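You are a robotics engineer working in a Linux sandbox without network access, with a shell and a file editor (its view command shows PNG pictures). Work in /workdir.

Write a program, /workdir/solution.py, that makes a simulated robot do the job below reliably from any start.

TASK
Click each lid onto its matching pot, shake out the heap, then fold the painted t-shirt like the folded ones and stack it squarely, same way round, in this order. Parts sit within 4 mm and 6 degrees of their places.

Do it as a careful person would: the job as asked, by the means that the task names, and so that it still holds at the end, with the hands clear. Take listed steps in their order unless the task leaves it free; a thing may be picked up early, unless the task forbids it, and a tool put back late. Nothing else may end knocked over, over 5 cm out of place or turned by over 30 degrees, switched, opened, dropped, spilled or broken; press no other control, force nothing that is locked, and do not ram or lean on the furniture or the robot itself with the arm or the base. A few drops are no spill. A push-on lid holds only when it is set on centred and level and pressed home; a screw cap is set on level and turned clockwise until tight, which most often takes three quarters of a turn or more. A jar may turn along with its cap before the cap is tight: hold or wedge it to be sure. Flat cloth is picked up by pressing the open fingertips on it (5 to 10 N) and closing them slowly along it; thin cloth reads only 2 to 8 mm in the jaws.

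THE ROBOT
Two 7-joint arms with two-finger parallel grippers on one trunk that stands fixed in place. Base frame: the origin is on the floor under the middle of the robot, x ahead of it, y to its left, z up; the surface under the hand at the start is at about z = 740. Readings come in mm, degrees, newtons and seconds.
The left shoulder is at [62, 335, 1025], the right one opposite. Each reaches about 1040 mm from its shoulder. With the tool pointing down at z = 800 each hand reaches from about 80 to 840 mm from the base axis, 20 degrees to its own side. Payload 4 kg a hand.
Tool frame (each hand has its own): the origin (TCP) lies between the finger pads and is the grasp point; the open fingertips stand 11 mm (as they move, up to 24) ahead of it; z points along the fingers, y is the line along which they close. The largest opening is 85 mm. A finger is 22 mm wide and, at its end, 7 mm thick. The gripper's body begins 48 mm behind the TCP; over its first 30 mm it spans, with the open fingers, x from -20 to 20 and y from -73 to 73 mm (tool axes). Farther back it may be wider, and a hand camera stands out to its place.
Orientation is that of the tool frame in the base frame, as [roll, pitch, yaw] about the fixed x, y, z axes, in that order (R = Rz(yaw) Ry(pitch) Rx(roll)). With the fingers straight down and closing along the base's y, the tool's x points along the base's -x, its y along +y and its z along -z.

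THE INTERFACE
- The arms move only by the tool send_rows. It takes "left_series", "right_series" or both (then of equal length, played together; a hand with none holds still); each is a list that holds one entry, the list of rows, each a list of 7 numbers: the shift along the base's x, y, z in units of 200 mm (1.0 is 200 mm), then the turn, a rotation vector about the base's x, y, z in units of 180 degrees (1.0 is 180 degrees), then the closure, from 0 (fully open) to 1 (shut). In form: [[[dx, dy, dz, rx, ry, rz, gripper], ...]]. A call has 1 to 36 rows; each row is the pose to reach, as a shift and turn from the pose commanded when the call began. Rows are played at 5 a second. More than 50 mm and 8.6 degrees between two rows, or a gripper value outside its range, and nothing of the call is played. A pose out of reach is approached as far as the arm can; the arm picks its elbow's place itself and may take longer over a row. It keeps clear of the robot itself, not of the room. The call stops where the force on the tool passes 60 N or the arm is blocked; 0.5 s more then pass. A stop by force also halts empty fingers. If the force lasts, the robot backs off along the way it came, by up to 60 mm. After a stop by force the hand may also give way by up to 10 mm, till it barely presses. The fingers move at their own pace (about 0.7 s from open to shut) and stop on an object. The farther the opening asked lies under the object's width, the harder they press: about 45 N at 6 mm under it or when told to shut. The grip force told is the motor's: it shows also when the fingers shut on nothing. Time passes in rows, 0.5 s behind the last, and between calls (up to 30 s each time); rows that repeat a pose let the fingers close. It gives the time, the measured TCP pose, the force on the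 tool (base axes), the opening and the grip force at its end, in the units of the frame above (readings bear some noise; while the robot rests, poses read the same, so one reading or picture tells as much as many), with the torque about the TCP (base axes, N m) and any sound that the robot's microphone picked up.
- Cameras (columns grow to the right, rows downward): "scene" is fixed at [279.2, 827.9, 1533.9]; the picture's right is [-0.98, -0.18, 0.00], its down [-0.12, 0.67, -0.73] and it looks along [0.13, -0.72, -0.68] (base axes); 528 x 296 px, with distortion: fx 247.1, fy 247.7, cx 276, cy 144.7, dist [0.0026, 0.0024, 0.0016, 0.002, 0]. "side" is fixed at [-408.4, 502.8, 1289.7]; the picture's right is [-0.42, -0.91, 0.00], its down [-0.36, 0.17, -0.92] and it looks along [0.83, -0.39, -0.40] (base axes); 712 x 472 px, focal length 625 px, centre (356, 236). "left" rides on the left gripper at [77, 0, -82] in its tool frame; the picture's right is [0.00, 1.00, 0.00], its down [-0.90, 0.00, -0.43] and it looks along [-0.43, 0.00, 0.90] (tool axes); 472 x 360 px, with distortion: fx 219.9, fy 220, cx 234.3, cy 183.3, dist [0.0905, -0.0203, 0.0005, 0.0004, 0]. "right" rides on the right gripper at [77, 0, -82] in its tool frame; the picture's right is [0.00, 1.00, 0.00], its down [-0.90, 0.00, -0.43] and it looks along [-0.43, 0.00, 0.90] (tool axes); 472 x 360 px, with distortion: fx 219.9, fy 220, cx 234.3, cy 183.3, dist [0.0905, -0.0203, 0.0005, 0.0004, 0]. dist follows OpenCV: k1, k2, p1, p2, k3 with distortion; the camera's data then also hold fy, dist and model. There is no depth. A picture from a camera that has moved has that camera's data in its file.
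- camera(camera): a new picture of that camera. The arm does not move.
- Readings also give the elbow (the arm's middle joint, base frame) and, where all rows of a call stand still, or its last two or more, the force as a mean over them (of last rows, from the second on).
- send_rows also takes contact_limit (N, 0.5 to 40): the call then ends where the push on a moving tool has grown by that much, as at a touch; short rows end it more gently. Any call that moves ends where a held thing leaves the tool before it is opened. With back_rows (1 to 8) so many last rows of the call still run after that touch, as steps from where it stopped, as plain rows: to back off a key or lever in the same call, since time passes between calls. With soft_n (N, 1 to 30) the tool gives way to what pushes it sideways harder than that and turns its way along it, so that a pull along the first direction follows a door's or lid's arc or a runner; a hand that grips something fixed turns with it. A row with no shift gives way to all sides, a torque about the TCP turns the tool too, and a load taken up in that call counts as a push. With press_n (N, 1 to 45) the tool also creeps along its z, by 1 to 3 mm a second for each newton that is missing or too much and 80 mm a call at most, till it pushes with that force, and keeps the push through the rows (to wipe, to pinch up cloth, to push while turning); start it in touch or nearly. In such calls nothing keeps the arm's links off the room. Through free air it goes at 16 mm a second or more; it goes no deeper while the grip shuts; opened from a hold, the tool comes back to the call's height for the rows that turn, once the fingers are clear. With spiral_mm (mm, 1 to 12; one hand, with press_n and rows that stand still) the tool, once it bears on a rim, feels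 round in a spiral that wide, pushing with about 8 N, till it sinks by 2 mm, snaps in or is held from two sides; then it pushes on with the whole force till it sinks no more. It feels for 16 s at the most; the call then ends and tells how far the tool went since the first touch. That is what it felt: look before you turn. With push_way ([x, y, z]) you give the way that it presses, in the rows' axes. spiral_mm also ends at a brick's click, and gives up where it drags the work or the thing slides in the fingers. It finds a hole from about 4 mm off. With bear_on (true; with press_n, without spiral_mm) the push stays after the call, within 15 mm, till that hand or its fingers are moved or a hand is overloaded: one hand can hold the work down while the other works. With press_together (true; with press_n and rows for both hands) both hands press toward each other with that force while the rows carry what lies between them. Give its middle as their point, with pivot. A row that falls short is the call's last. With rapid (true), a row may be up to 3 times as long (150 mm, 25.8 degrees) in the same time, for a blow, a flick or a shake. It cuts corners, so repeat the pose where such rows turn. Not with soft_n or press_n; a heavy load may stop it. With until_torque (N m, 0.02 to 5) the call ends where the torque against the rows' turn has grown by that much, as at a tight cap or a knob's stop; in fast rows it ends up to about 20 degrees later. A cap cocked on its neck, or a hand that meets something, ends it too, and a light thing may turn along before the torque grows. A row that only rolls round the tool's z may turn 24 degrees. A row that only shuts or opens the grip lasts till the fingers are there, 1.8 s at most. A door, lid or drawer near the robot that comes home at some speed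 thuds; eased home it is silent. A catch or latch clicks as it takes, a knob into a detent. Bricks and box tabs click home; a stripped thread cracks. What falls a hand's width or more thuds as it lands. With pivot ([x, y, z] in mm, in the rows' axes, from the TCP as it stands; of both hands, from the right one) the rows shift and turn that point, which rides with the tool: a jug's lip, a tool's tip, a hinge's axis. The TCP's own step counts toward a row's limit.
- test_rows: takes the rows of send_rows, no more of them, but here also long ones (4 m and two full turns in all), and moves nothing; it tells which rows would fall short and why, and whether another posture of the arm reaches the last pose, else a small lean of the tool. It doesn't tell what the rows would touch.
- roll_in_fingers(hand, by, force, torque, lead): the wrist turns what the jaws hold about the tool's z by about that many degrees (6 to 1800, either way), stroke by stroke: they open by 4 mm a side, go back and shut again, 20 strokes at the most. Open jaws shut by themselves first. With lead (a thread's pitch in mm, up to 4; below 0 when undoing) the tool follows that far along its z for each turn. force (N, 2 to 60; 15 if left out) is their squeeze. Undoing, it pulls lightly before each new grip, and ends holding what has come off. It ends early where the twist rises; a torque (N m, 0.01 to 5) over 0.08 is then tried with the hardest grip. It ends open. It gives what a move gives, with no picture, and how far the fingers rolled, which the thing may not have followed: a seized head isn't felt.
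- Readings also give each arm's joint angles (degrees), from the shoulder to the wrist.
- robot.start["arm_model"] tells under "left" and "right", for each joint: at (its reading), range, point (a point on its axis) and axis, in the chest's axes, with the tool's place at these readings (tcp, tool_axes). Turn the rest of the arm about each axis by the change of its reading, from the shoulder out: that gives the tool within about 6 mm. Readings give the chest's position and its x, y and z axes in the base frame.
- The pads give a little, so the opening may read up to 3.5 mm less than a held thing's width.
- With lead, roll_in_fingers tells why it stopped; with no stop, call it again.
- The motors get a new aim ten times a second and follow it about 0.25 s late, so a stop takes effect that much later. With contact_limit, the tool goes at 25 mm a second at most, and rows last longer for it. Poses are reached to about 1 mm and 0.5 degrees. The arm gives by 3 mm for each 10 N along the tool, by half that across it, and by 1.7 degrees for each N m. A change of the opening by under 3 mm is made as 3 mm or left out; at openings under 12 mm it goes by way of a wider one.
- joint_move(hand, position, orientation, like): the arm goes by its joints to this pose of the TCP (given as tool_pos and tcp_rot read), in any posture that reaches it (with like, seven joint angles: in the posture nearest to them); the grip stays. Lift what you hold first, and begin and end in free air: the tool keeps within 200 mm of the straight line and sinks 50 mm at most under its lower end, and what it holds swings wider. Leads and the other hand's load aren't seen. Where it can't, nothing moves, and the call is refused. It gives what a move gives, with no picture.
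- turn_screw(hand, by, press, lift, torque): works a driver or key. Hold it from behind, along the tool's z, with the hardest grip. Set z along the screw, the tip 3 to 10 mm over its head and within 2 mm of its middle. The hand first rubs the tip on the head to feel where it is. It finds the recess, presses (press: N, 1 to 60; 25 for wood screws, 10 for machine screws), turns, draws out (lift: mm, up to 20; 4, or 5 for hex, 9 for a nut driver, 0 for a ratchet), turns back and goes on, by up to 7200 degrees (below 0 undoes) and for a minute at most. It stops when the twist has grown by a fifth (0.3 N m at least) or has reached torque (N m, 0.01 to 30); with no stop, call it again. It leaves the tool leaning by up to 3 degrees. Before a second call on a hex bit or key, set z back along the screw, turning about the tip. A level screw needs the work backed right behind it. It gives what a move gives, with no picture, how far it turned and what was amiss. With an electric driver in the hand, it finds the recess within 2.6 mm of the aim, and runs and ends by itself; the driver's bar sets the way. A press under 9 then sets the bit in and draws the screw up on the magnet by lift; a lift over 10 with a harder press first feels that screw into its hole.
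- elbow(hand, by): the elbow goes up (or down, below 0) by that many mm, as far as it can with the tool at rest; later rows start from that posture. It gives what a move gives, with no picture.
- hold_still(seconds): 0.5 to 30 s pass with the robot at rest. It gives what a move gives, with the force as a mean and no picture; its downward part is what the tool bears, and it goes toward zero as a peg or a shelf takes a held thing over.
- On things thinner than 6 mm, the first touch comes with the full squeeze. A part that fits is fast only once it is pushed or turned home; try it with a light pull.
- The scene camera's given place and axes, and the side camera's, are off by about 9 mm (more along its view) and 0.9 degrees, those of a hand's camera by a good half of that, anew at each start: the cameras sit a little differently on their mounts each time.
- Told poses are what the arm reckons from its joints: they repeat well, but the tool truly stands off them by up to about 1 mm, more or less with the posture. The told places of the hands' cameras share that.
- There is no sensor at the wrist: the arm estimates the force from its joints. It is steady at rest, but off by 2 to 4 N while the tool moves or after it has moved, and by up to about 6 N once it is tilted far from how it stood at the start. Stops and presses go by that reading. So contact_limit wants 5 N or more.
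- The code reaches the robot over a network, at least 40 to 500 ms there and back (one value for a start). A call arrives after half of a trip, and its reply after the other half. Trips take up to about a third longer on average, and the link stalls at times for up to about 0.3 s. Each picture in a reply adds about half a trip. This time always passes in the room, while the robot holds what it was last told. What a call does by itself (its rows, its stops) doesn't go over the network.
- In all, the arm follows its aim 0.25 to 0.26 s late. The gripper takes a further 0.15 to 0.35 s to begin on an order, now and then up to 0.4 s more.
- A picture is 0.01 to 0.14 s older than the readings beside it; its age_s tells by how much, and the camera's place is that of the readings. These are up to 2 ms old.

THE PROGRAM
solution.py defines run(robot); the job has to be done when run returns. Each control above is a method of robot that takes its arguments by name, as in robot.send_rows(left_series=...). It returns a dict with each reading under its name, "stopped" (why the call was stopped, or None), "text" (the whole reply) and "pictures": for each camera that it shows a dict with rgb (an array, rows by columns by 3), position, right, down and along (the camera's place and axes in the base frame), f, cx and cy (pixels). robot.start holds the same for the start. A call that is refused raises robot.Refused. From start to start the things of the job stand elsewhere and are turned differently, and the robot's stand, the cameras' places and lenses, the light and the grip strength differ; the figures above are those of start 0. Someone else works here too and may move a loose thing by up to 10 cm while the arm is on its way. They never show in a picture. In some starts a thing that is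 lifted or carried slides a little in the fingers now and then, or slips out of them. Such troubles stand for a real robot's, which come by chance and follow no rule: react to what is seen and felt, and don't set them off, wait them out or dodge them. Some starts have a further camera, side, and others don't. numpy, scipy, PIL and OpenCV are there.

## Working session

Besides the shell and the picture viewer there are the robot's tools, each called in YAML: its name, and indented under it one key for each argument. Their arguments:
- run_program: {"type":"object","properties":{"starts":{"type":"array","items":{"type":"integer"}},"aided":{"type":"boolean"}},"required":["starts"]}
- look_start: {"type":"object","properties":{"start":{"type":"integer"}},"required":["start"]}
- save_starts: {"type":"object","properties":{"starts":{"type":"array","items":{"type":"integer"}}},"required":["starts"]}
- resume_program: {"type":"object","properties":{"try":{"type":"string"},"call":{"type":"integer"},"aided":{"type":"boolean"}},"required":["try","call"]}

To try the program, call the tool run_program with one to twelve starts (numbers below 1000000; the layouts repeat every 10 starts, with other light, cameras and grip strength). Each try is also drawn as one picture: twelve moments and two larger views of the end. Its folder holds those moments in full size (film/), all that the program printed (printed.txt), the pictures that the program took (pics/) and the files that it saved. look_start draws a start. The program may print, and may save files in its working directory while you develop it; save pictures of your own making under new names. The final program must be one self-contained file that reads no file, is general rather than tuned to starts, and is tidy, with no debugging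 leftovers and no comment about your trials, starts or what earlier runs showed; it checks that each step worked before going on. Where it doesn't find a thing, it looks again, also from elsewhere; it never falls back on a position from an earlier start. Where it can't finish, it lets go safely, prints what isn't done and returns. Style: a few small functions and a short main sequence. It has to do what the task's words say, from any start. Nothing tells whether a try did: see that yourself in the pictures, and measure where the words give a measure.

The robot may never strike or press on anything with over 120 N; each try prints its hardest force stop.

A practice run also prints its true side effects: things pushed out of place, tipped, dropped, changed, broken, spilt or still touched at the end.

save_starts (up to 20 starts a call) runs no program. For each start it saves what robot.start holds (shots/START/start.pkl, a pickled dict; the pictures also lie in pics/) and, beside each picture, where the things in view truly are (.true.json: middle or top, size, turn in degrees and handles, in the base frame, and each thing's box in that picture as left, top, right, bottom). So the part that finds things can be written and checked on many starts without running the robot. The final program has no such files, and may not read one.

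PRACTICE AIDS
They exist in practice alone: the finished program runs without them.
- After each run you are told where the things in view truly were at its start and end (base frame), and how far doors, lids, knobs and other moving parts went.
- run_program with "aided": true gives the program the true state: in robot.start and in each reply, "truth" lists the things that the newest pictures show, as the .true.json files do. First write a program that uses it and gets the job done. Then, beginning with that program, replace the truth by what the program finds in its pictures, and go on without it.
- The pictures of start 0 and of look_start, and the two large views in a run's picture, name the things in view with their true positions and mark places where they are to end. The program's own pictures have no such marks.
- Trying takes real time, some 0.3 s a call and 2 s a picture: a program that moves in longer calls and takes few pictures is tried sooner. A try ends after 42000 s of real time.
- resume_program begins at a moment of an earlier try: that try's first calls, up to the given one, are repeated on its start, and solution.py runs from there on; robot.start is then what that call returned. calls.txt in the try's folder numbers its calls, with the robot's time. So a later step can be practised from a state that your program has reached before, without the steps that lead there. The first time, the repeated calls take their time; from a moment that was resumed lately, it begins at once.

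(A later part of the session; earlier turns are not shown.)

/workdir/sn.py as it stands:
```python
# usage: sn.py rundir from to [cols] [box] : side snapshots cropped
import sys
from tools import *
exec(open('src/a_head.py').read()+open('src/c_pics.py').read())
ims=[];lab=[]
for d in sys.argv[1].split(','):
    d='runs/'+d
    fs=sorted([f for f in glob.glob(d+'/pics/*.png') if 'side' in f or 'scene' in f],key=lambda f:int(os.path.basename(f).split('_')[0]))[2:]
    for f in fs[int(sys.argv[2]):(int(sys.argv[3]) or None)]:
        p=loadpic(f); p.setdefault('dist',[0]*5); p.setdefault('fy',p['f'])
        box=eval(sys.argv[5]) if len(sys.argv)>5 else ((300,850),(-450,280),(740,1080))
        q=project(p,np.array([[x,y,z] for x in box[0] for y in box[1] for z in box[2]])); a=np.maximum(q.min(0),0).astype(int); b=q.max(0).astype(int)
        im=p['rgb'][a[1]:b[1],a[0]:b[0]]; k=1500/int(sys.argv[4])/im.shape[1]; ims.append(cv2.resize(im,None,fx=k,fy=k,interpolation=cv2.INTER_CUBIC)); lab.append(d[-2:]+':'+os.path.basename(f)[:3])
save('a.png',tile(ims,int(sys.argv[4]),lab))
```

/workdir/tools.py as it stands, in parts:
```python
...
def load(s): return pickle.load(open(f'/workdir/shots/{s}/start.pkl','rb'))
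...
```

View /workdir/tmp/a.png

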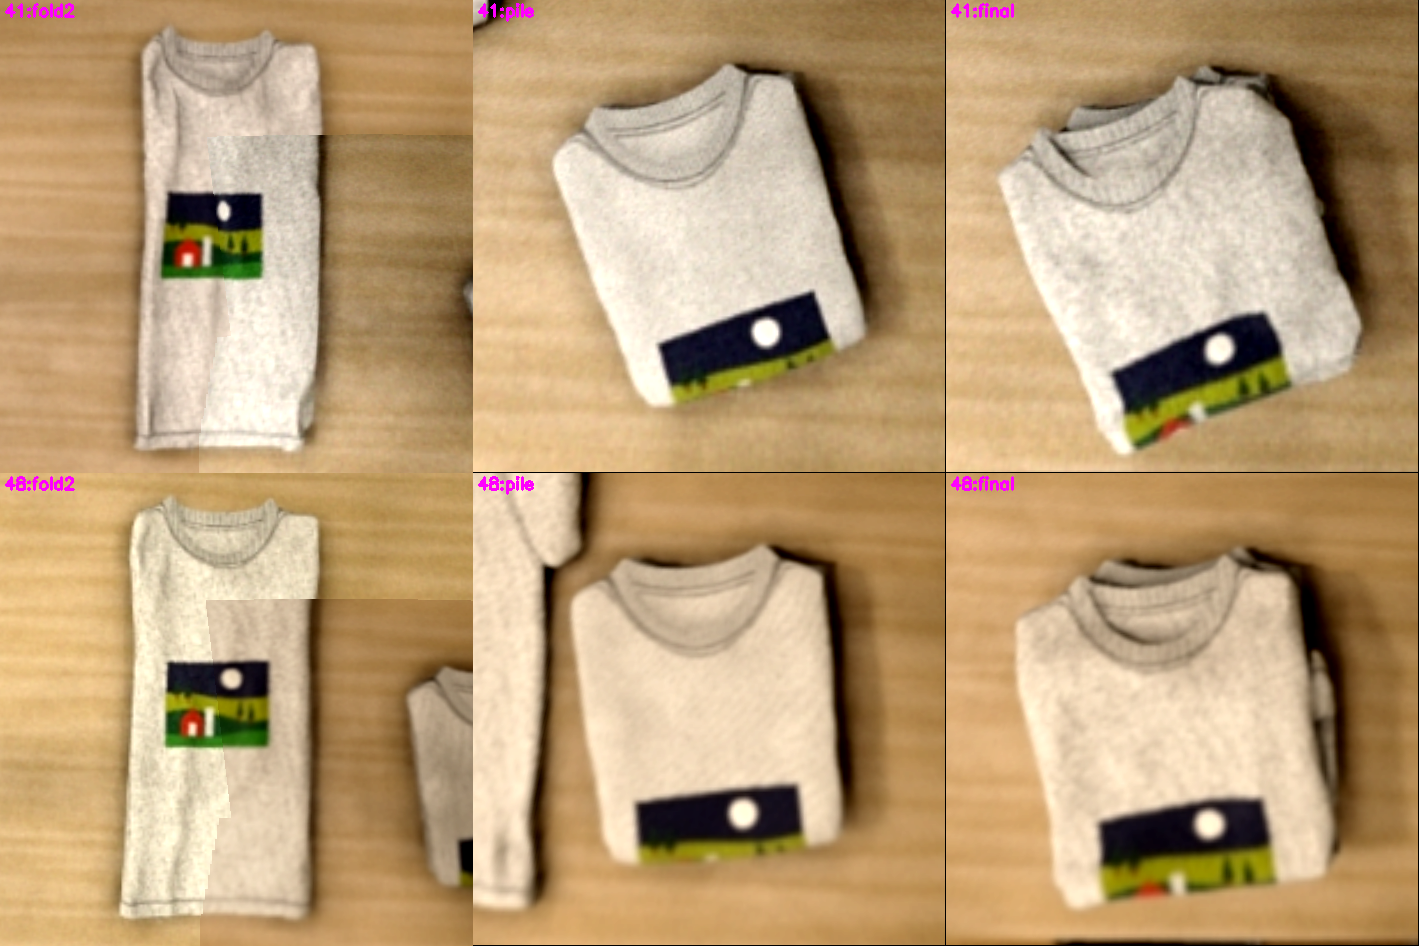

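View /workdir/runs/014_start41/film.png

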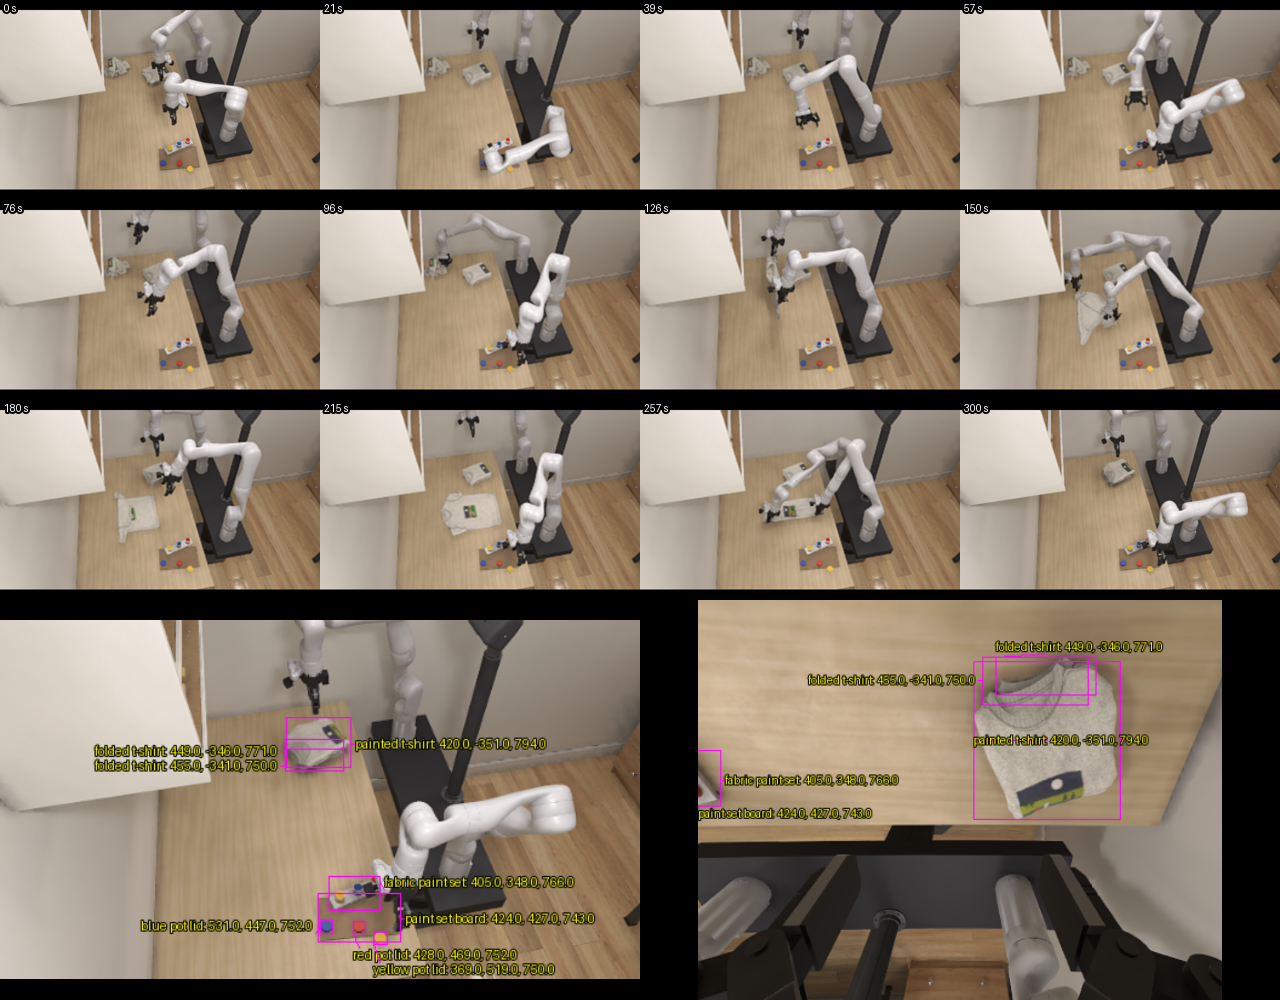

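```bash
cd /workdir && python sn.py 014_start41,014_start48 -3 0 3; cat runs/014_start48/log.txt | cut -c1-300 | grep -v elbow | tail -12; tail -30 runs/014_start41/calls.txt | cut -c1-150
```

```text
shaken 214.1 [3.2, 2.7]
laid 219.7 [3.2, 2.7]
flat? 3.2 [782.  85.] 0 445.0 -1
view 229.4 hem 2.4 (array([772.,  90.]), 0) 4881.25 141625.0
packet pile 240.2 [ 494. -201.] 6.3 179 213 778.2
pinch 250.8 ('left', [368.0, -7.0, 765.0, -1.0, 20.0, -0.0, 36.0], [-0.2, 16.6, 3.6], 8.0, [0.4, -1.2, 7.8]) ('right', [734.0, -11.0, 764.0, -1.0, 10.0, -0.0, 36.0], [1.5, 17.7, 3.4], 3.2, [-0.2, -1.7, 7.0]) None
fold 263.2 [[-15, -13, -10, -8, -6, -3, -4, -6, -4, -7, -7, -7, -7, -10, -10, -8, -8, -11]] 3 442 print [[-62.0, 210.0], [48.0, 263.0]]
pinch 273.7 ('left', [367.0, 177.0, 765.0, -1.0, 20.0, -0.0, 36.0], [-0.4, -17.8, 3.3], 3.2, [0.6, 1.3, 8.2]) ('right', [722.0, 173.0, 764.0, -1.0, 36.0, -0.0, 36.0], [0.5, -15.8, 4.2], 4.4, [-1.4, -0.8, 7.5]) None
fold 287.6 [[6, 6, 8, 13, 13, 15, 12, 12, 11, 11, 11, 11, 10, 10, 10, 12, 12, 12], [18, 17, 15, 14, 16, 16, 16, 18, 18, 18, 20, 17, 20, 22, 22, 21, 26, 26]] 0 440 print [[-39.0, 205.0], [73.0, 260.0]]
pinch 297.1 ('left', [546.0, 168.0, 753.0, 88.0, -1.0, -24.0, 85.0], [41.2, 3.6, 17.0], 8.0, [-4.0, 0.0, 10.0]) ('right', [541.0, 16.0, 750.0, -92.0, -0.0, -0.0, 85.0], [40.8, -0.0, 18.1], 7.7, [-4.2, 0.8, 10.0]) None
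lifted [7.7, 7.1]
packet final 320.4 [ 483. -200.] 7.1 203 225 810.0
137 250.8 s send_rows
138 250.9 s camera
139 253.3 s send_rows
140 253.5 s camera
141 257.1 s send_rows
142 257.2 s camera
143 259.5 s send_rows
144 262.0 s send_rows
145 263.2 s hold_still
146 263.3 s camera
147 264.6 s hold_still
148 264.7 s camera
149 267.6 s send_rows
150 269.0 s send_rows
151 272.3 s send_rows
152 272.5 s camera
153 275.2 s send_rows
154 275.4 s camera
155 278.7 s send_rows
156 283.0 s send_rows
157 283.2 s camera
158 286.1 s send_rows
159 288.2 s elbow
160 292.3 s send_rows
161 294.4 s send_rows
162 295.6 s hold_still
163 295.7 s camera
164 298.2 s send_rows
165 299.4 s hold_still
166 299.6 s camera
```

View /workdir/tmp/a.png

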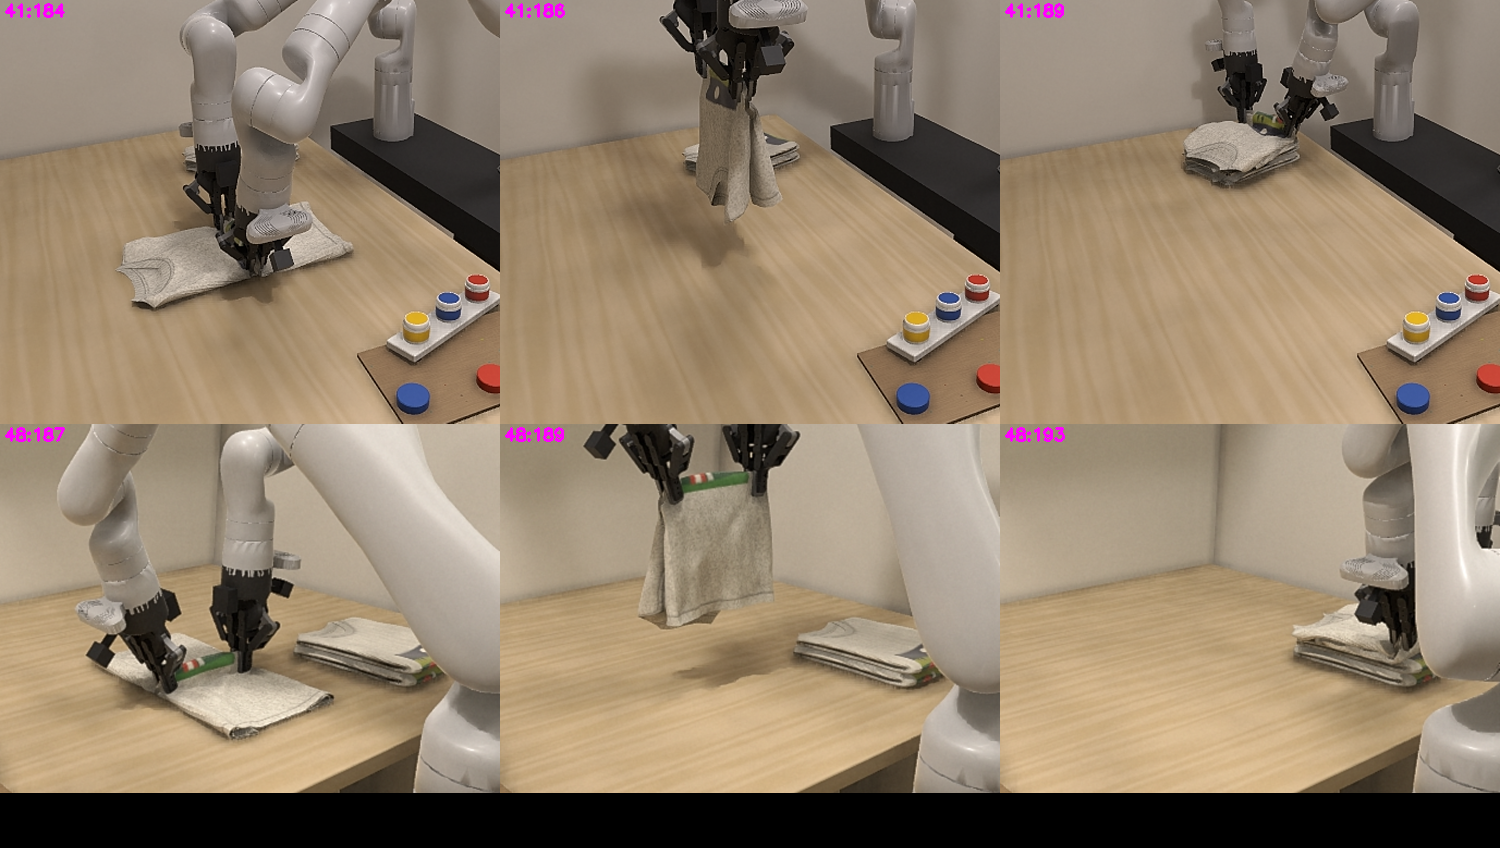

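```bash
cd /workdir && grep -H bench runs/014_start*/log.txt | cut -c1-120; python - <<'E'
from tools import *
for s in range(40,50):
    T=load(s).get('truth')
    if T is None:
        T={}
        for f in glob.glob(f'shots/{s}/pics/*.true.json'):
            for t in json.load(open(f))['things']: T[(t['name'],tuple(t.get('centre',t.get('top',[0]))))]=t
        T=list(T.values())
    print(s,[(t['name'][:9],np.round(t.get('centre',t.get('top'))[:2]).astype(int).tolist(),round(t.get('yaw',0))) for t in T if 'painted' not in t['name']], [t.get('size') for t in T if 'paint set' in t['name']])
E
cat fake.py
```

```text
runs/014_start40/log.txt:bench 47.5 -580.0 [ 464.47217314 -261.75618375]
runs/014_start41/log.txt:bench 20 -627.5 [ 446.46505853 -345.54629301]
runs/014_start42/log.txt:bench 77.5 -577.5 [ 418.57898449 -217.12491185]
runs/014_start43/log.txt:bench 20 -622.5 [ 461.52255639 -332.5528106 ]
runs/014_start44/log.txt:bench 2.7433392643828824 -622.5 [ 419.4522622  -371.74207339]
runs/014_start45/log.txt:bench 16.6263134885331 -620.0 [ 465.68186275 -353.68921569]
runs/014_start46/log.txt:bench 20 -625.0 [ 465.40078375 -314.38145707]
runs/014_start47/log.txt:bench 1.7429202779207742 -670.0 [ 383.41021781 -367.79883124]
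runs/014_start48/log.txt:bench 92.5 -490.0 [ 494.3800921  -203.72520368]
runs/014_start49/log.txt:bench 20 -672.5 [ 392.47420388 -312.41371642]
runs/014_start50/log.txt:bench 50.0 -575.0 [ 465.78392094 -259.53303063]
runs/014_start51/log.txt:bench 20 -622.5 [ 447.44608196 -344.14629763]
40 [('fabric pa', [512, 387], 33), ('red pot l', [371, 515], -156), ('blue pot ', [571, 530], 100), ('yellow po', [307, 474], 94), ('paint set', [447, 464], -90), ('folded t-', [467, -260], -69), ('folded t-', [473, -258], -70)] [[50.0, 200.0, 43.0], [150.0, 260.0, 6.0]]
41 [('fabric pa', [405, 348], -75), ('red pot l', [428, 469], -96), ('blue pot ', [531, 447], -60), ('yellow po', [369, 519], -30), ('paint set', [424, 427], -96), ('folded t-', [449, -346], -72), ('folded t-', [455, -341], -73)] [[50.0, 200.0, 43.0], [150.0, 260.0, 6.0]]
42 [('fabric pa', [403, 384], 86), ('red pot l', [376, 486], -81), ('blue pot ', [527, 504], -13), ('yellow po', [297, 556], -143), ('paint set', [400, 472], -92), ('folded t-', [418, -217], -99), ('folded t-', [424, -224], -101)] [[50.0, 200.0, 43.0], [150.0, 260.0, 6.0]]
43 [('fabric pa', [382, 341], 108), ('red pot l', [438, 432], -177), ('blue pot ', [509, 488], -63), ('yellow po', [324, 489], 38), ('paint set', [430, 428], -83), ('folded t-', [464, -335], -96), ('gift tray', [665, 795], -90), ('folded t-', [471, -340], -97)] [[50.0, 200.0, 43.0], [150.0, 260.0, 6.0]]
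44 [('fabric pa', [431, 342], 69), ('red pot l', [414, 469], -22), ('blue pot ', [555, 448], -12), ('yellow po', [310, 443], -111), ('paint set', [420, 408], -88), ('folded t-', [421, -374], -100), ('folded t-', [427, -380], -102), ('gift tray', [665, 795], -90)] [[50.0, 200.0, 43.0], [150.0, 260.0, 6.0]]
45 [('fabric pa', [576, 406], 3), ('red pot l', [421, 425], -23), ('blue pot ', [403, 356], -156), ('yellow po', [329, 413], -136), ('paint set', [436, 419], -89), ('folded t-', [476, -361], -96)] [[50.0, 200.0, 43.0], [150.0, 260.0, 6.0]]
46 [('fabric pa', [419, 365], -78), ('red pot l', [316, 443], -77), ('blue pot ', [563, 496], 39), ('yellow po', [374, 503], 90), ('paint set', [446, 430], -79)] [[50.0, 200.0, 43.0], [150.0, 260.0, 6.0]]
47 [('fabric pa', [370, 303], -80), ('red pot l', [394, 451], -75), ('blue pot ', [486, 403], 7), ('yellow po', [325, 451], 46), ('paint set', [385, 374], -95), ('folded t-', [382, -369], -62), ('folded t-', [387, -370], -63)] [[50.0, 200.0, 43.0], [150.0, 260.0, 6.0]]
48 [('fabric pa', [612, 497], -106), ('red pot l', [495, 651], 8), ('blue pot ', [421, 517], -52), ('yellow po', [392, 604], 60), ('paint set', [526, 573], -90), ('folded t-', [495, -204], -84), ('folded t-', [504, -199], -85)] [[50.0, 200.0, 43.0], [150.0, 260.0, 6.0]]
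49 [('fabric pa', [409, 353], -93), ('red pot l', [448, 430], -9), ('blue pot ', [534, 406], 179), ('yellow po', [279, 454], 107), ('paint set', [411, 388], -93), ('folded t-', [390, -312], -97), ('folded t-', [396, -318], -98)] [[50.0, 200.0, 43.0], [150.0, 260.0, 6.0]]
"""Kinematic stand-in for the robot: checks row limits and reach, counts time."""
import numpy as np, pickle, json, copy
from scipy.spatial.transform import Rotation as Rot
from kin import Kin
class Refused(Exception): pass
class Fake:
    Refused=Refused
    def __init__(s,n,truth=None):
        s.start=pickle.load(open(f'/workdir/shots/{n}/start.pkl','rb')); s.start['truth']=json.load(open(f'/workdir/shots/{n}/pics/000_scene.true.json'))['things']
        s.r=dict(s.start); s.K={h:Kin(s.start,h) for h in ('left','right')}; s.n=0
    def send_rows(s,left_series=None,right_series=None,rapid=False,**kw):
        s.n+=1; r=dict(s.r); k=3 if rapid else 1; track={}
        for h,se in (('left',left_series),('right',right_series)):
            if not se: continue
            p0=np.array(r[h+'_tool_pos']); r0=Rot.from_euler('xyz',r[h+'_tcp_rot'],degrees=True); pp,pr=p0,r0; worst=(0,0,None); 
            for row in se[0]:
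                p=p0+200*np.array(row[:3]); R=Rot.from_rotvec(np.pi*np.array(row[3:6]))*r0
                if np.linalg.norm(p-pp)>50*k or np.degrees((R*pr.inv()).magnitude())>8.6*k: print('!! ROW TOO LONG',s.n,h,np.linalg.norm(p-pp),np.degrees((R*pr.inv()).magnitude()))
                q,e,a,P=s.K[h].ik(p,R); pp,pr=p,R; track.setdefault(h,[]).append(s.chain(h,q))
                if e>max(worst[0],1.5): worst=(int(e),int(a),p.round().tolist(),q.round().tolist())
                if P[3:,2].min()<850: print('!! low link',s.n,h,P[3:,2].round())
            if worst[0]: print('!! REACH',s.n,h,worst)
            r[h+'_tool_pos']=p.tolist(); r[h+'_tcp_rot']=R.as_euler('xyz',degrees=True).tolist(); r[h+'_finger_gap']=max(4,85*(1-row[6])); n=len(se[0]); r[h+'_joint angles']=q.round(1).tolist()
        r['t']=r['t']+n*0.2+0.7; s.r=r
        for h in s.K:
            track.setdefault(h,[s.chain(h,s.K[h].q)]*n); r[h+'_elbow']=track[h][-1][9].round().tolist()
        d=min(np.linalg.norm(a[:,None]-b,axis=2).min() for a,b in zip(track['left'],track['right']))
        if d<135: print('!! arms near',s.n,round(d))
        e=np.array(track['right'])[:,9]
        if e[:,0].min()<0 or e[:,1].min()<-470: print('!! right elbow',s.n,e.min(0).round())
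        return r
    def chain(s,h,q):
        x,R,P,W=s.K[h].fk(q); sh=np.array([62,335 if h=='left' else -335,1025.]); w=x-310*R[:,2]; el=P[3]+W[3]*((sh-P[3])@W[3])
        return np.vstack([np.linspace(sh,el,10),np.linspace(el,w,8),np.linspace(w,x-90*R[:,2],7),[x+R@[60,0,-90]]])
    def joint_move(s,hand,position,orientation,like):
        q,e,a,P=s.K[hand].ik(np.array(position),Rot.from_euler('xyz',orientation,degrees=True),np.array(like,float))
        if e>1.5: print('!! joint_move',e)
        s.r=dict(s.r,**{hand+'_tool_pos':position,hand+'_tcp_rot':orientation,hand+'_joint angles':q.round(1).tolist()}); return s.r
    def camera(s,camera): s.r=dict(s.r,t=s.r['t']+0.3); return {'pictures':s.r['pictures'],'text':'taken','truth':s.start['truth']}
    def elbow(s,hand,by):
        p=np.array(s.r[hand+'_tool_pos']); R=Rot.from_euler('xyz',s.r[hand+'_tcp_rot'],degrees=True); K=s.K[hand]; sh=s.chain(hand,K.q)[0]; w=s.chain(hand,K.q)[17]
        q=K.ik(p,R,np.array([-np.degrees(np.arctan2(*(w-sh)[1::-1]))*np.sign(-K.ax[0][2]),35,0,70,0,60,K.q[6]]))[0]
        s.r=dict(s.r,**{hand+'_elbow':s.chain(hand,q)[9].round().tolist()}); return s.r
    def hold_still(s,seconds): s.r=dict(s.r,t=s.r['t']+seconds); return s.r
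```

```bash
cd /workdir && grep "elbow left\|raised" runs/014_start41/log.txt | cut -c1-170 | head -24; echo; grep -v "^elbow right" runs/014_start47/log.txt | tail -8 | cut -c1-260; echo;  grep -v "^elbow right" runs/014_start49/log.txt | tail -8 | cut -c1-260
```

```text
elbow left 5 [169.8, 370.1, 1429.0] [474.0, 450.0, 1100.0, -0.0, 0.0, -0.0, 85.0] [-17.2, 16.1, -1.1, 77.4, 0.2, 86.4, 16.2]
elbow left 4 [169.8, 370.1, 1429.0] [474.0, 451.0, 1100.0, -0.0, 0.0, -0.0, 85.0] [-17.3, 16.2, -1.1, 77.3, 0.2, 86.4, 16.3]
elbow left 170 [200.1, 643.0, 1269.0] [460.0, 528.0, 957.0, -80.0, -10.0, -25.0, 85.0] [-64.3, 55.3, -66.1, 71.1, 25.2, 94.2, 84.2]
raised [251.2, 523.0, 1346.0] 24.7
elbow left -146 [338.0, 231.0, 1325.0] [481.0, 418.0, 984.0, 0.0, -20.0, 0.0, 85.0] [21.3, 43.7, 61.2, 76.0, -25.5, 97.1, 37.8]
raised [299.9, 329.0, 1370.0] 30.9
elbow left -248 [248.9, 6.0, 1214.9] [461.0, 308.0, 956.0, 80.0, -10.0, 25.0, 85.0] [61.6, 62.2, 96.0, 92.8, -35.5, 88.1, -45.9]
raised [252.1, 251.1, 1390.8] 38.6
elbow left -37 [251.9, 324.9, 1399.0] [481.0, 402.0, 982.0, 130.0, -10.0, -0.0, 85.0] [3.1, 26.8, 18.3, 85.4, -6.0, 78.9, -114.3]
raised [202.9, -198.8, 1397.8] 50.9
raised [214.9, -188.0, 1389.1] 57.0
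elbow left 145 [18.1, 486.1, 1413.9] [380.0, 599.0, 1120.0, 0.0, 10.0, 10.0, 85.0] [-101.0, 23.3, -89.2, 88.8, 31.0, 78.9, 11.3]
raised [44.9, 407.9, 1437.9] 66.8
elbow left -196 [33.9, 124.9, 1391.9] [465.0, 180.0, 1183.0, -0.0, 25.0, 0.0, 85.0] [-85.4, -28.5, -69.5, 85.3, -32.2, 79.4, 11.2]
raised [28.8, 248.1, 1437.1] 74.2
elbow left -163 [182.0, 161.1, 1390.0] [585.0, 300.0, 1183.0, -0.0, 25.0, -0.0, 85.0] [-129.1, -28.8, -92.6, 72.7, -41.6, 81.8, 27.9]
raised [140.7, 281.1, 1435.0] 82.2
elbow left -57 [120.2, 309.1, 1441.0] [380.0, 600.0, 1120.0, -0.0, 10.0, 10.0, 85.0] [-174.9, -7.7, -124.9, 89.4, -7.6, 71.9, 50.5]
elbow left -37 [78.0, 297.9, 1444.0] [466.0, 330.0, 1101.0, 0.0, 15.0, -0.0, 85.0] [-147.4, -3.9, -140.5, 95.1, -4.5, 67.4, 7.5]
elbow left -47 [91.0, 261.9, 1438.9] [505.0, 141.0, 1094.0, -0.0, 25.0, -0.0, 85.0] [-127.9, -9.5, -150.3, 93.7, 6.1, 55.1, -26.2]
elbow left -88 [435.9, 206.0, 1167.9] [780.0, 258.0, 843.0, 10.0, 6.0, -1.0, 36.0] [-164.0, -69.5, -127.7, 34.8, -49.8, 81.5, 1.3]
elbow left -75 [34.1, 264.1, 1439.9] [466.0, 180.0, 1183.0, 0.0, 25.0, 0.0, 85.0] [-78.5, -8.7, -92.2, 85.0, -2.2, 70.7, -15.6]
elbow left -86 [434.0, 198.1, 1167.0] [781.0, 239.0, 845.0, 12.0, 7.0, -1.0, 36.0] [-162.9, -69.6, -127.7, 34.0, -49.8, 81.7, -2.5]
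elbow left -97 [27.0, 243.0, 1435.0] [465.0, 180.0, 1182.0, 0.0, 25.0, -0.0, 85.0] [-76.1, -11.8, -85.3, 85.6, -7.4, 70.5, -10.8]

elbow left -154 [136.0, 97.8, 1367.9] [364.0, 129.0, 844.0, 0.0, 0.0, 0.0, 36.0] [-111.7, -34.7, -125.6, 117.3, -38.6, 47.7, 8.8]
raised [184.0, 192.0, 1403.0] 323.4
flat? 3.0 [783.  -2.] -2 446.0 -1
view 325.9 hem 2.9 (array([772.,   3.]), 0) 4806.25 137256.25
elbow left -30 [54.8, 304.0, 1445.0] [465.0, 161.0, 1184.0, 0.0, 25.0, -0.0, 85.0] [-118.8, -2.3, -144.4, 84.6, 9.7, 71.3, -27.3]
packet pile 340.4 [ 379. -369.] 27.9 181 217 770.2
elbow left -90 [147.0, 287.9, 1435.2] [380.0, 601.0, 1119.0, -0.0, 10.0, 10.0, 85.0] [-162.6, -12.3, -106.1, 89.2, -15.0, 73.5, 57.4]
pinch 350.6 ('left', [729.0, -97.0, 765.0, -1.0, 22.0, -0.0, 36.0], [0.8, 18.9, 4.1], 3.9, [-2.3, -1.8, 6.7]) ('right', [368.0, -91.0, 765.0, -1.0, 20.0, -0.0, 36.0], [0.4, 15.6, 3.4], 5.6, [3.8, -4.9, 8.4]) None

elbow left -168 [135.0, 90.0, 1361.7] [364.0, 145.0, 844.0, -1.0, 0.0, 0.0, 36.0] [-110.8, -35.9, -120.9, 118.8, -41.5, 49.0, 15.9]
raised [193.9, 215.9, 1407.1] 282.4
flat? 2.3 [782. -21.] -3 446.0 -4
view 284.7 hem 2.5 (array([772.,   0.]), -2) 4856.25 141231.25
elbow left -24 [49.9, 314.8, 1446.0] [465.0, 180.0, 1184.0, -0.0, 25.0, -0.0, 85.0] [-127.0, -0.4, -150.9, 86.2, 10.1, 70.5, -25.1]
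packet pile 297.4 [ 390. -313.] -5.5 177 215 780.2
elbow left -85 [145.0, 292.2, 1434.9] [380.0, 600.0, 1119.0, 0.0, 10.0, 10.0, 85.0] [-164.1, -11.8, -108.8, 88.9, -13.5, 73.6, 55.6]
pinch 308.6 ('left', [723.0, -113.0, 765.0, -4.0, 22.0, -2.0, 36.0], [4.3, 21.2, 3.6], 3.6, [-1.6, -0.2, 1.8]) ('right', [363.0, -86.0, 765.0, -4.0, 20.0, -2.0, 36.0], [-0.0, 11.8, 5.0], 3.6, [-0.4, -0.3, 10.9]) None
```

```bash
cd /workdir && for s in 40 41 42 43 44 45 46 47 48 49 50 51; do echo "== $s"; grep "^view\|^stretch\|^trouble" runs/014_start$s/log.txt | sed 's/np.float64//g; s/array//g' | awk '{ if ($1=="stretch") printf "S(%s %s %s) ", int($2), $3, $4; else if ($1=="view") {printf "V[%s|", $2; for(i=4;i<=NF;i++) printf " %s",$i; printf "] "} else printf "T(%s) ", substr($0,9,60)}'; echo; done
```

```text
== 40
V[70.1| inf None 2975.0 32050.0] S(202 [(273.5), (-177.4)]) V[134.2| 2.1 (([927., 71.]), 4) 4750.0 126912.5] V[165.6| 3.1 (([769., 46.]), -2) 4737.5 141568.75] 
== 41
V[76.3| inf None 2781.25 32468.75] S(206 [(262.0), (-220.4)]) V[143.9| 9.7 (([973., 85.]), 14) 0.0 92693.75] S(201 [(240.7), (-202.8)]) V[177.8| 1.5 (([941., 27.]), 1) 1975.0 102943.75] V[207.7| 2.5 (([771., 19.]), -1) 4781.25 140043.75] 
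== 42
V[71.4| inf None 3325.0 31156.25] S(202 [(299.4), (-146.9)]) V[138.7| 2.6 (([932., 49.]), 0) 4631.25 108618.75] V[165.2| 3.1 (([771., 75.]), 0) 4987.5 141675.0] 
== 43
V[69.1| inf None 2762.5 32093.75] S(205 [(250.0), (-210.9)]) V[136.9| 2.7 (([934., 77.]), 9) 4993.75 107756.25] V[176.4| 3.2 (([772., 24.]), -1) 4962.5 142525.0] 
== 44
V[75.9| inf None 2956.25 32193.75] S(217 [(252.0), (-244.6)]) V[142.0| 9.4 (([979., 128.]), 20) 0.0 91318.75] S(198 [(220.0), (-217.8)]) V[174.9| 2.5 (([945., 29.]), 3) 2700.0 103475.0] T(a hand did not get where it was sent: stopped in row 3 (left) V[209.6| inf None 1568.75 25712.5] S(166 [(181.7), (-178.5)]) V[272.1| inf None 306.25 59756.25] S(125 [(152.1), (-144.5)]) V[330.9| 4.9 (([ 705., -301.]), -82) 0.0 80225.0] V[369.0| 2.7 (([ 544., -260.]), -82) 0.0 112237.5] V[406.9| 3.3 (([781., 26.]), 4) 0.0 107675.0] V[437.8| 3.6 (([772., 11.]), 1) 0.0 109318.75] V[464.9| 3.9 (([777., -1.]), -2) 0.0 104325.0] 
== 45
V[68.9| inf None 3443.75 31337.5] S(199 [(241.2), (-206.1)]) V[136.0| 2.5 (([939., -44.]), -6) 4487.5 104800.0] V[170.5| 2.9 (([774., 29.]), 1) 4968.75 139456.25] 
== 46
V[85.1| inf None 2818.75 31375.0] S(203 [(251.8), (-209.6)]) V[159.8| 8.5 (([964., 83.]), 13) 0.0 99068.75] S(211 [(252.1), (-214.4)]) V[199.8| 1.9 (([944., 14.]), -3) 1050.0 104768.75] V[242.0| 2.5 (([769., 24.]), 2) 4793.75 141943.75] 
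== 47
V[86.8| inf None 3706.25 32637.5] S(173 [(203.1), (-200.0)]) V[164.2| 2.7 (([935., 27.]), 12) 0.0 107856.25] V[202.1| 2.1 (([772., 3.]), 0) 0.0 140150.0] S(165 [(190.6), (-185.8)]) V[285.2| 2.1 (([931., -27.]), -4) 4706.25 106450.0] V[325.9| 2.9 (([772., 3.]), 0) 4806.25 137256.25] 
== 48
V[69.3| inf None 2593.75 29550.0] S(187 [(300.5), (-115.1)]) V[165.4| 8.6 (([943., 183.]), 17) 0.0 99468.75] S(203 [(318.8), (-133.3)]) V[196.3| 2.2 (([946., 84.]), -1) 425.0 103375.0] V[229.4| 2.4 (([772., 90.]), 0) 4881.25 141625.0] 
== 49
V[73.7| inf None 3525.0 32250.0] S(163 [(212.3), (-170.4)]) V[144.8| 2.7 (([916., 35.]), 10) 0.0 110731.25] V[182.4| 2.3 (([772., 37.]), 1) 0.0 138237.5] S(186 [(240.3), (-202.0)]) V[243.2| 3.1 (([916., 33.]), -4) 4662.5 120231.25] V[284.7| 2.5 (([772., 0.]), -2) 4856.25 141231.25] 
== 50
V[74.9| inf None 3062.5 32125.0] S(203 [(285.5), (-186.1)]) V[143.3| 8.6 (([979., 75.]), 7) 37.5 89187.5] S(198 [(268.6), (-169.5)]) V[178.6| 2.1 (([951., 58.]), 4) 1512.5 102112.5] V[217.0| 2.4 (([773., 45.]), -1) 4806.25 140531.25] 
== 51
V[71.1| inf None 2725.0 32237.5] S(200 [(247.8), (-208.1)]) V[137.3| 8.8 (([1012., 117.]), 8) 1318.75 79868.75] S(201 [(225.9), (-187.7)]) V[172.1| 2.8 (([922., 43.]), 5) 2781.25 102918.75] V[207.4| 2.6 (([774., 27.]), -1) 4712.5 141750.0] 
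```

```bash
cd /workdir && python - <<'E'
import json
for t in json.load(open('shots/41/pics/000_scene.true.json'))['things']:
    if 'shirt' in t['name']: print(json.dumps(t))
E
grep -v "^elbow" runs/012_start38/log.txt | cut -c1-220 | head -70
```

```text
{"name": "painted t-shirt", "centre": [785.0, -482.0, 772.0], "corners": [[658.0, -476.0, 748.0], [704.0, -554.0, 742.0], [905.0, -460.0, 743.0], [874.0, -412.0, 744.0]], "top_z": 851.0, "own_corners": [[815.0, -409.0, 741.0], [792.0, -478.0, 741.0], [675.0, -486.0, 741.0], [878.0, -465.0, 741.0]], "lies_open": 0.2, "neck": [730.0, -549.0, 745.0], "box": [171, 78, 215, 111]}
{"name": "folded t-shirt", "centre": [449.0, -346.0, 771.0], "size": [189.0, 229.0, 21.0], "yaw": -72.0, "tilt": 0, "foot_top_z": [761.0, 782.0], "box": [235, 90, 282, 121]}
{"name": "folded t-shirt", "centre": [455.0, -341.0, 750.0], "size": [189.0, 229.0, 21.0], "yaw": -73.0, "tilt": 0, "foot_top_z": [738.0, 762.0], "box": [235, 106, 276, 124]}
variant 6
raised [302.0, 281.0, 1366.1] 35.5
raised [270.1, -75.0, 1285.9] 54.7
raised [61.1, 380.0, 1443.1] 63.0
located red False 0 True [547.1 513.1 789.4] [-0.3 -0.1 -0.4] [0.2 4.3] [-0.7  3.5]
raised [341.1, 308.9, 1337.1] 78.0
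located red True 0 True [495.  652.1 757.4] [ 0.6 -0.3  2. ] [  0.3 -17.1] [  0.1 -16.3]
raised [334.9, 363.0, 1342.2] 94.5
still red True [0.4 0.9]
grasp [-180.    0.   90.] 38.4 [0.0, 0.2, 0.3] 33.6
raised [281.0, 594.1, 1267.1] 107.7
still red False [0.4 0.4]
set [ 0.4 -0.1  6. ] [0.1, 1.5, 3.9] []
located red True 0 True [547.3 512.2 796.4] [ 0.2 -0.4  1. ] [1.1 3.4] [0.2 4.3]
sits [ 0.2 -0.8  7. ] [ 0.9 -1. ]
raised [339.9, 271.2, 1333.1] 133.2
press 18 [ 1.1  2.3 -6.5] [-5.1, 0.5, 17.8] []
press 30 [ 1.6  2.6 -6.8] [-7.7, -1.7, 29.6] []
press 45 [ 2.3  2.9 -6.9] [-10.9, -2.9, 43.1] []
deeper [ 3.1  3.  -7.1] [-11.2, -3.2, 46.1] []
deeper [ 3.6  3.1 -7.1] [-11.4, -3.4, 49.0] []
short 29.842140978060105 {'left': array([545.97315983, 508.46830932, 860.46207573,  59.72333451,
         1.14494027,   3.35743523,   0.        ])}
located red True 0 True [550.9 512.8 796.4] [3.6 0.6 0. ] [1.4 3. ] [1.1 3.4]
sits [ 3.8 -0.3  7. ] [ 1.2 -1.4]
raised [337.9, 332.1, 1340.8] 166.2
still red True [0.4 4. ]
grasp [ 180.    0. -180.] 38.7 [0.7, 2.6, 2.1] 34.4
raised [301.0, 437.8, 1353.1] 176.4
still red False [62.3  3.8  3.4]
located red False 0 True [550.4 512.9 789.7] [ 3.3 -0.1  0.3] [0.2 4.2] [0.2 4.3]
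raised [340.9, 295.0, 1335.8] 194.3
still red False [49.1  1.6  0.5]
trouble the lid is not in the fingers
raised [343.0, 272.8, 1331.0] 216.8
raised [342.9, 274.9, 1331.9] 232.7
raised [190.0, 499.8, 1386.9] 241.2
raised [334.1, 262.1, 1335.8] 253.9
raised [340.9, 301.9, 1337.1] 271.2
raised [193.0, 494.0, 1389.1] 279.8
raised [335.8, 259.9, 1335.2] 292.7
raised [342.0, 286.0, 1334.1] 309.8
raised [180.1, 517.0, 1381.9] 318.0
bench 90.0 -492.5 [ 491.55513207 -206.15892572]
view 336.7 hem inf None False 16312.5
pinch 360.3 ('right', [687.0, -323.0, 763.0, -92.0, -0.0, -0.0, 36.0], 5.5, 3.5, [0.8, -0.4, 6.9]) None
shaken 369.6 None [3.2]
laid 375.8 [2.9]
pinch 392.6 ('left', [707.0, 122.0, 763.0, 20.0, 0.0, 0.0, 36.0], 4.0, 3.5, [-0.9, 0.2, 7.0]) None
stretch 207.3969683963582 [np.float64(313.9), np.float64(-132.7)] True [[0.3, -0.3, -0.5], [0.1, 1.6, 2.7]]
shaken 402.3 None [3.2, 3.2]
laid 408.4 [3.2, 2.9]
view 414.2 hem 10.2 (array([940., 158.]), 13) False 102925.0
pinch 430.4 ('left', [778.0, 297.0, 763.0, -26.0, 4.0, -2.0, 36.0], 7.3, 5.1, [-0.2, -2.2, 7.0]) ('right', [660.0, -96.0, 763.0, -27.0, 0.0, -0.0, 36.0], 3.6, 3.5, [-0.5, 1.7, 6.9]) None
stretch 204.11979938261746 [np.float64(313.8), np.float64(-132.4)] True [[-0.8, -2.1, 0.2], [-1.0, 2.6, 1.3]]
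shaken 441.0 None [4.8, 3.5]
laid 446.3 [4.5, 3.5]
view 451.8 hem 8.2 (array([393.,   9.]), 180) False 74493.75
pinch 467.5 ('left', [775.0, 293.0, 763.0, 1.0, 4.0, 0.0, 36.0], 7.3, 3.5, [-1.4, -3.0, 7.0]) ('right', [671.0, -58.0, 763.0, -51.0, 0.0, -0.0, 36.0], 3.5, 3.2, [-0.1, -0.7, 6.9]) None
stretch 181.8833967133889 [np.float64(291.3), np.float64(-108.9)] True [[-0.5, -2.8, 0.0], [0.3, 2.1, 1.1]]
shaken 477.1 None [3.2, 3.2]
laid 482.5 [3.2, 3.2]
view 487.4 hem inf None True 68456.25
pinch 503.0 ('left', [772.0, 280.0, 763.0, 27.0, 4.0, 2.0, 36.0], 5.8, 3.5, [0.0, -0.7, 6.5]) ('right', [614.0, -80.0, 763.0, -24.0, 0.0, -0.0, 36.0], 3.4, 4.5, [0.7, 1.2, 6.4]) None
stretch 196.49883587441428 [np.float64(296.5), np.float64(-115.6)] True [[-0.9, -1.4, -0.2], [0.5, 0.1, 1.6]]
shaken 512.6 None [3.5, 4.0]
laid 518.0 [3.5, 4.0]
view 523.5 hem 8.9 (array([994., 202.]), 22) False 74493.75
short 12.841388279213957 {'left': array([825.93788388, 286.12483401, 814.55820511, -40.91497069,
        13.60228262, -11.78888916,  36.        ]), 'right': array([662.58549813, -34.51219251, 812.8977477 , -40.64080154,
```

```bash
cd /workdir && for s in 30 31 32 33 34 35 36 37 39; do echo "== $s"; grep "^set\|^press\|^deeper\|^sits\|^trouble the lid" runs/012_start$s/log.txt | sed "s/heard: //; s/'//g" | cut -c1-75 | awk '{printf "%s | ", $0; if ($1=="set") printf "\n   "}' | tr -s ' ' | cut -c1-520; echo; done
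```

```text
== 30
set [ 0.8 -0.3 6.2] [-1.2, -0.5, 9.6] [] | 
 sits [-0.2 -0.1 6.4] [ 1.2 -1.4] | press 18 [ 1.6 -0.7 -4.7] [-3.5, 0.2, 17.8] [] | press 30 [ 1.3 -0.3 -6. ] [-7.0, 0.1, 29.8] [snap] | sits [-0.2 -0.1 5.2] [ 1.8 -1.4] | set [0.3 0.5 5.6] [-0.3, -1.3, 9.1] [] | 
 sits [-0.1 0.1 6.5] [-2.2 -1.5] | press 18 [ 0.1 1.1 -6.4] [-3.7, 2.6, 17.0] [snap] | sits [-0.2 -0.2 5.1] [-2.3 -0.9] | set [ 0.8 -0.1 6. ] [-1.9, -1.0, 9.5] [] | 
 sits [-0.4 -0.3 5.5] [ 0.1 -2.5] | press 18 [ 0.9 0.5 -4.8] [-3.6, -1.5, 17.6] [] | press 30 [ 1.6 0.1 -6. ] [-5.8, -0.7, 30.2] [snap] | sits [ 1.5 -0.2 4.4] [ 0.2 -2.5] | 

== 31
set [-0.4 0.5 8.3] [-2.5, -1.2, 0.3] [] | 
 sits [-1.1 -0.5 5.3] [ 1.6 -1.4] | press 18 [ 1.3 -0.5 -5.7] [-3.3, -3.1, 19.1] [] | press 30 [ 1.2 -0.6 -7. ] [-5.5, -0.9, 31.2] [snap] | sits [-1. -0. 4.] [ 2.2 -0.8] | set [-0.1 0.4 5.4] [-0.8, 0.0, 0.8] [] | 
 sits [ 0.6 -0.5 5.2] [ 1.7 -0.2] | press 18 [ 1.5 2.6 -7.4] [-5.6, 1.6, 17.4] [] | press 30 [ 1.7 2.4 -8.1] [-7.8, 1.4, 30.8] [snap] | sits [ 1.6 -0.6 3.8] [ 2.2 -0.5] | set [-0.1 -0.1 4.3] [-0.7, 0.3, 2.7] [] | 
 sits [-0.7 -0.1 5.8] [2. 0.1] | press 18 [ 0.1 0.7 -7.2] [-3.9, -1.0, 16.6] [snap] | sits [-0.3 0.2 4.6] [ 1.4 -0.2] | 

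== 32
set [-0.3 -0.9 5.9] [-1.4, -4.6, 6.5] [] | 
 sits [-0.1 -0.3 5.5] [ 2.3 -1.3] | press 18 [ 0.4 0.5 -5.8] [-5.0, -3.4, 17.0] [snap] | sits [ 0.7 -0.4 5.1] [ 2.1 -1.7] | set [ 0.7 -0.8 4.9] [-1.4, -3.1, 9.0] [] | 
 sits [ 0.4 -1. 4.6] [ 4. -2.] | press 18 [-0.3 1.6 -6. ] [0.4, -3.9, 18.1] [snap] | sits [ 0.2 -0.2 3.5] [ 4.9 -2.5] | set [-0.1 -1.2 4.7] [-2.9, -5.1, 11.1] [] | 
 sits [ 0.1 -1. 5.8] [ 3.1 -1.3] | press 18 [-0.2 1.1 -6.1] [-4.5, -4.4, 19.3] [snap] | sits [ 0.2 -0.6 4.5] [ 3.4 -2. ] | 

== 33
set [0.1 0.1 5.9] [0.0, -1.0, 2.1] [] | 
 sits [-1.2 -0.3 4.9] [ 1.6 -1.2] | press 18 [ 0.8 1.2 -5.7] [-5.2, 1.8, 17.5] [] | press 30 [ 1.3 0.7 -6.3] [-6.5, -0.3, 31.4] [snap] | sits [ 0.1 -0.6 3.4] [ 1.2 -1.8] | set [ 0.3 -0.9 5.1] [-1.9, -0.4, 10.7] [] | 
 sits [ 0.1 -0.8 6.1] [ 0.3 -0.7] | press 18 [ 0.1 0.5 -5.1] [-3.7, -0.1, 17.4] [] | press 30 [-0.3 0.8 -6.3] [-5.5, -0.2, 30.2] [snap] | sits [ 0.2 -0.3 4.6] [ 0.2 -1.5] | set [ 0.1 -0.4 5.8] [-2.5, -0.3, 9.8] [] | 
 sits [-0.6 -0.4 5.4] [ 0.3 -1.2] | press 18 [ 0.5 0.6 -4.9] [-3.5, -2.2, 17.4] [] | press 30 [ 0.3 0.8 -6.1] [-5.7, -2.0, 30.4] [snap] | sits [-0.1 -0.4 4.3] [ 1.2 -0.8] | 

== 34
set [ 0.4 -0.3 4.7] [-2.2, -2.3, 10.2] [] | 
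 sits [ 0.3 -0.4 6.5] [ 2.4 -1.8] | press 18 [-0. -0.1 -6.8] [-7.1, 0.4, 18.5] [snap] | sits [ 0.3 -0.5 5. ] [ 2.4 -1.2] | set [0.6 1. 5. ] [-2.7, 1.4, 12.1] [] | 
 sits [ 0.4 -0.7 6.6] [-1.4 -1.6] | press 18 [ 0.5 2.4 -7.2] [-3.9, 3.0, 17.6] [] | press 30 [ 0.8 2.3 -8. ] [-3.4, 1.6, 29.4] [snap] | sits [ 0.9 -1.3 4.8] [-1.2 -1.7] | set [ 0.9 -0.7 9.7] [-2.1, -2.1, 9.4] [] | 
 sits [-0.1 -0.7 6.6] [ 2.6 -1.9] | press 18 [ 0.5 0.4 -5.9] [-5.1, -0.7, 18.0] [] | press 30 [ 0.4 0.8 -6.9] [-6.6, -0.1, 30.9] [snap] | sits [ 0.6 -0.6 5.5] [ 2.8 -1.3] | 

== 35
set [0.6 0.4 4.9] [3.5, 1.0, 7.4] [] | 
 sits [1.8 0.3 9.1] [-1.3 0.8] | press 18 [-1.1 -0.5 -8.5] [-2.4, -0.9, 18.5] [snap] | sits [ 1.4 -0.2 7.2] [0.3 1.7] | set [0.6 0.8 7.4] [0.8, 1.1, 9.4] [] | 
 sits [ 0.9 -0.5 6.9] [-0.1 5. ] | press 18 [ 2.7 -0. -5.8] [0.2, -1.6, 17.2] [] | press 30 [ 3.2 0.3 -6.5] [-2.9, -2.1, 31.1] [] | press 45 [ 3.4 0.6 -6.8] [-6.0, -3.6, 45.8] [snap] | sits [ 0.9 -0. 5.8] [-2.2 4.3] | set [0.8 0.2 5.5] [0.2, 2.6, 8.4] [] | 
 sits [ 1.3 -0.5 8. ] [-2.2 1.6] | press 18 [-0.6 0.3 -8.2] [-3.5, -1.2, 18.3] [snap] | sits [ 1.1 -0.3 6.6] [0.6 1.8] | 

== 36
set [-0.6 -0.2 3.8] [-5.4, 2.4, 7.9] [snap] | 
 sits [-0.1 -0.4 5.1] [2.2 1. ] | sits [-0.1 -0.4 5.1] [2.2 1. ] | set [ 0.6 -0.3 5.4] [-3.1, -0.5, 10.0] [] | 
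 sits [-0.3 0.7 5.5] [ 0.3 -0.1] | press 18 [ 0.6 -0.5 -4.8] [-6.1, -1.8, 19.4] [] | press 30 [ 0.3 -0.4 -5.8] [-8.8, 0.8, 29.9] [snap] | sits [0.5 0.2 4.2] [ 0.4 -0.7] | set [-0.6 0.3 4.7] [-4.1, 2.0, 8.5] [] | 
 sits [0.1 0.2 5.8] [ 2.6 -0. ] | press 18 [ 0.5 -0.4 -4.7] [-7.0, 0.9, 17.3] [] | press 30 [ 0.6 -0.3 -6. ] [-10.3, 0.3, 30.3] [snap] | sits [0.6 0.4 4.6] [2.7 0. ] | 

== 37
set [-0.1 -0.6 9.1] [-1.3, -3.1, 7.2] [] | 
 sits [-0.3 0.8 5.5] [ 1.4 -0.8] | press 18 [-0.6 -1.2 -6.7] [-2.2, -3.3, 17.6] [snap] | sits [0.2 1.1 4.3] [ 1. -1.5] | set [0.1 0.1 1.7] [0.3, -2.7, 10.4] [] | 
 sits [0.5 0.6 6.1] [1.2 2.3] | press 18 [-0.4 -0.2 -6.6] [-3.6, -0.4, 17.4] [snap] | sits [0.6 0.3 4.1] [0.6 1.5] | set [-0.4 -0.1 6.9] [0.3, -2.2, 1.8] [] | 
 sits [-0.8 0.2 5.9] [3.2 0.2] | press 18 [ 1.4 -0.1 -6. ] [-3.1, -1.5, 16.1] [] | press 30 [ 1.5 -0.4 -7.1] [-5.8, -0.9, 29.2] [snap] | sits [-0.1 0.2 3.7] [ 2.5 -0.2] | 

== 39
trouble the lid is not in the fingers | set [-0.3 0.3 13.8] [-1.1, 0.3, 8.4] [] | 
 sits [-1. -0.8 6.2] [-3.1 -0.4] | press 18 [ 0.2 0.4 -5.5] [-1.5, 2.2, 17.5] [] | press 30 [-0. 0.5 -6.5] [-4.0, 1.6, 28.8] [snap] | sits [-1.1 -0.7 4.9] [-0.2 -0.9] | set [ 0.7 -0.1 5.6] [-0.1, 0.7, 9.8] [] | 
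 sits [-0.2 0.3 6.1] [ 0.3 -2.1] | press 18 [-0.2 -0.4 -6.1] [-4.0, 0.8, 16.7] [snap] | sits [-0.3 0.1 4.5] [-0.2 -1.7] | set [ 0.1 -0.2 6.9] [-0.1, -1.4, 2.1] [] | 
 sits [-0.8 0.5 5.4] [-1.2 -1.2] | press 18 [ 0.4 -0.9 -5.3] [-3.5, -1.0, 18.1] [snap] | sits [-0.8 0.2 4. ] [ 0.7 -0.8] | 
```

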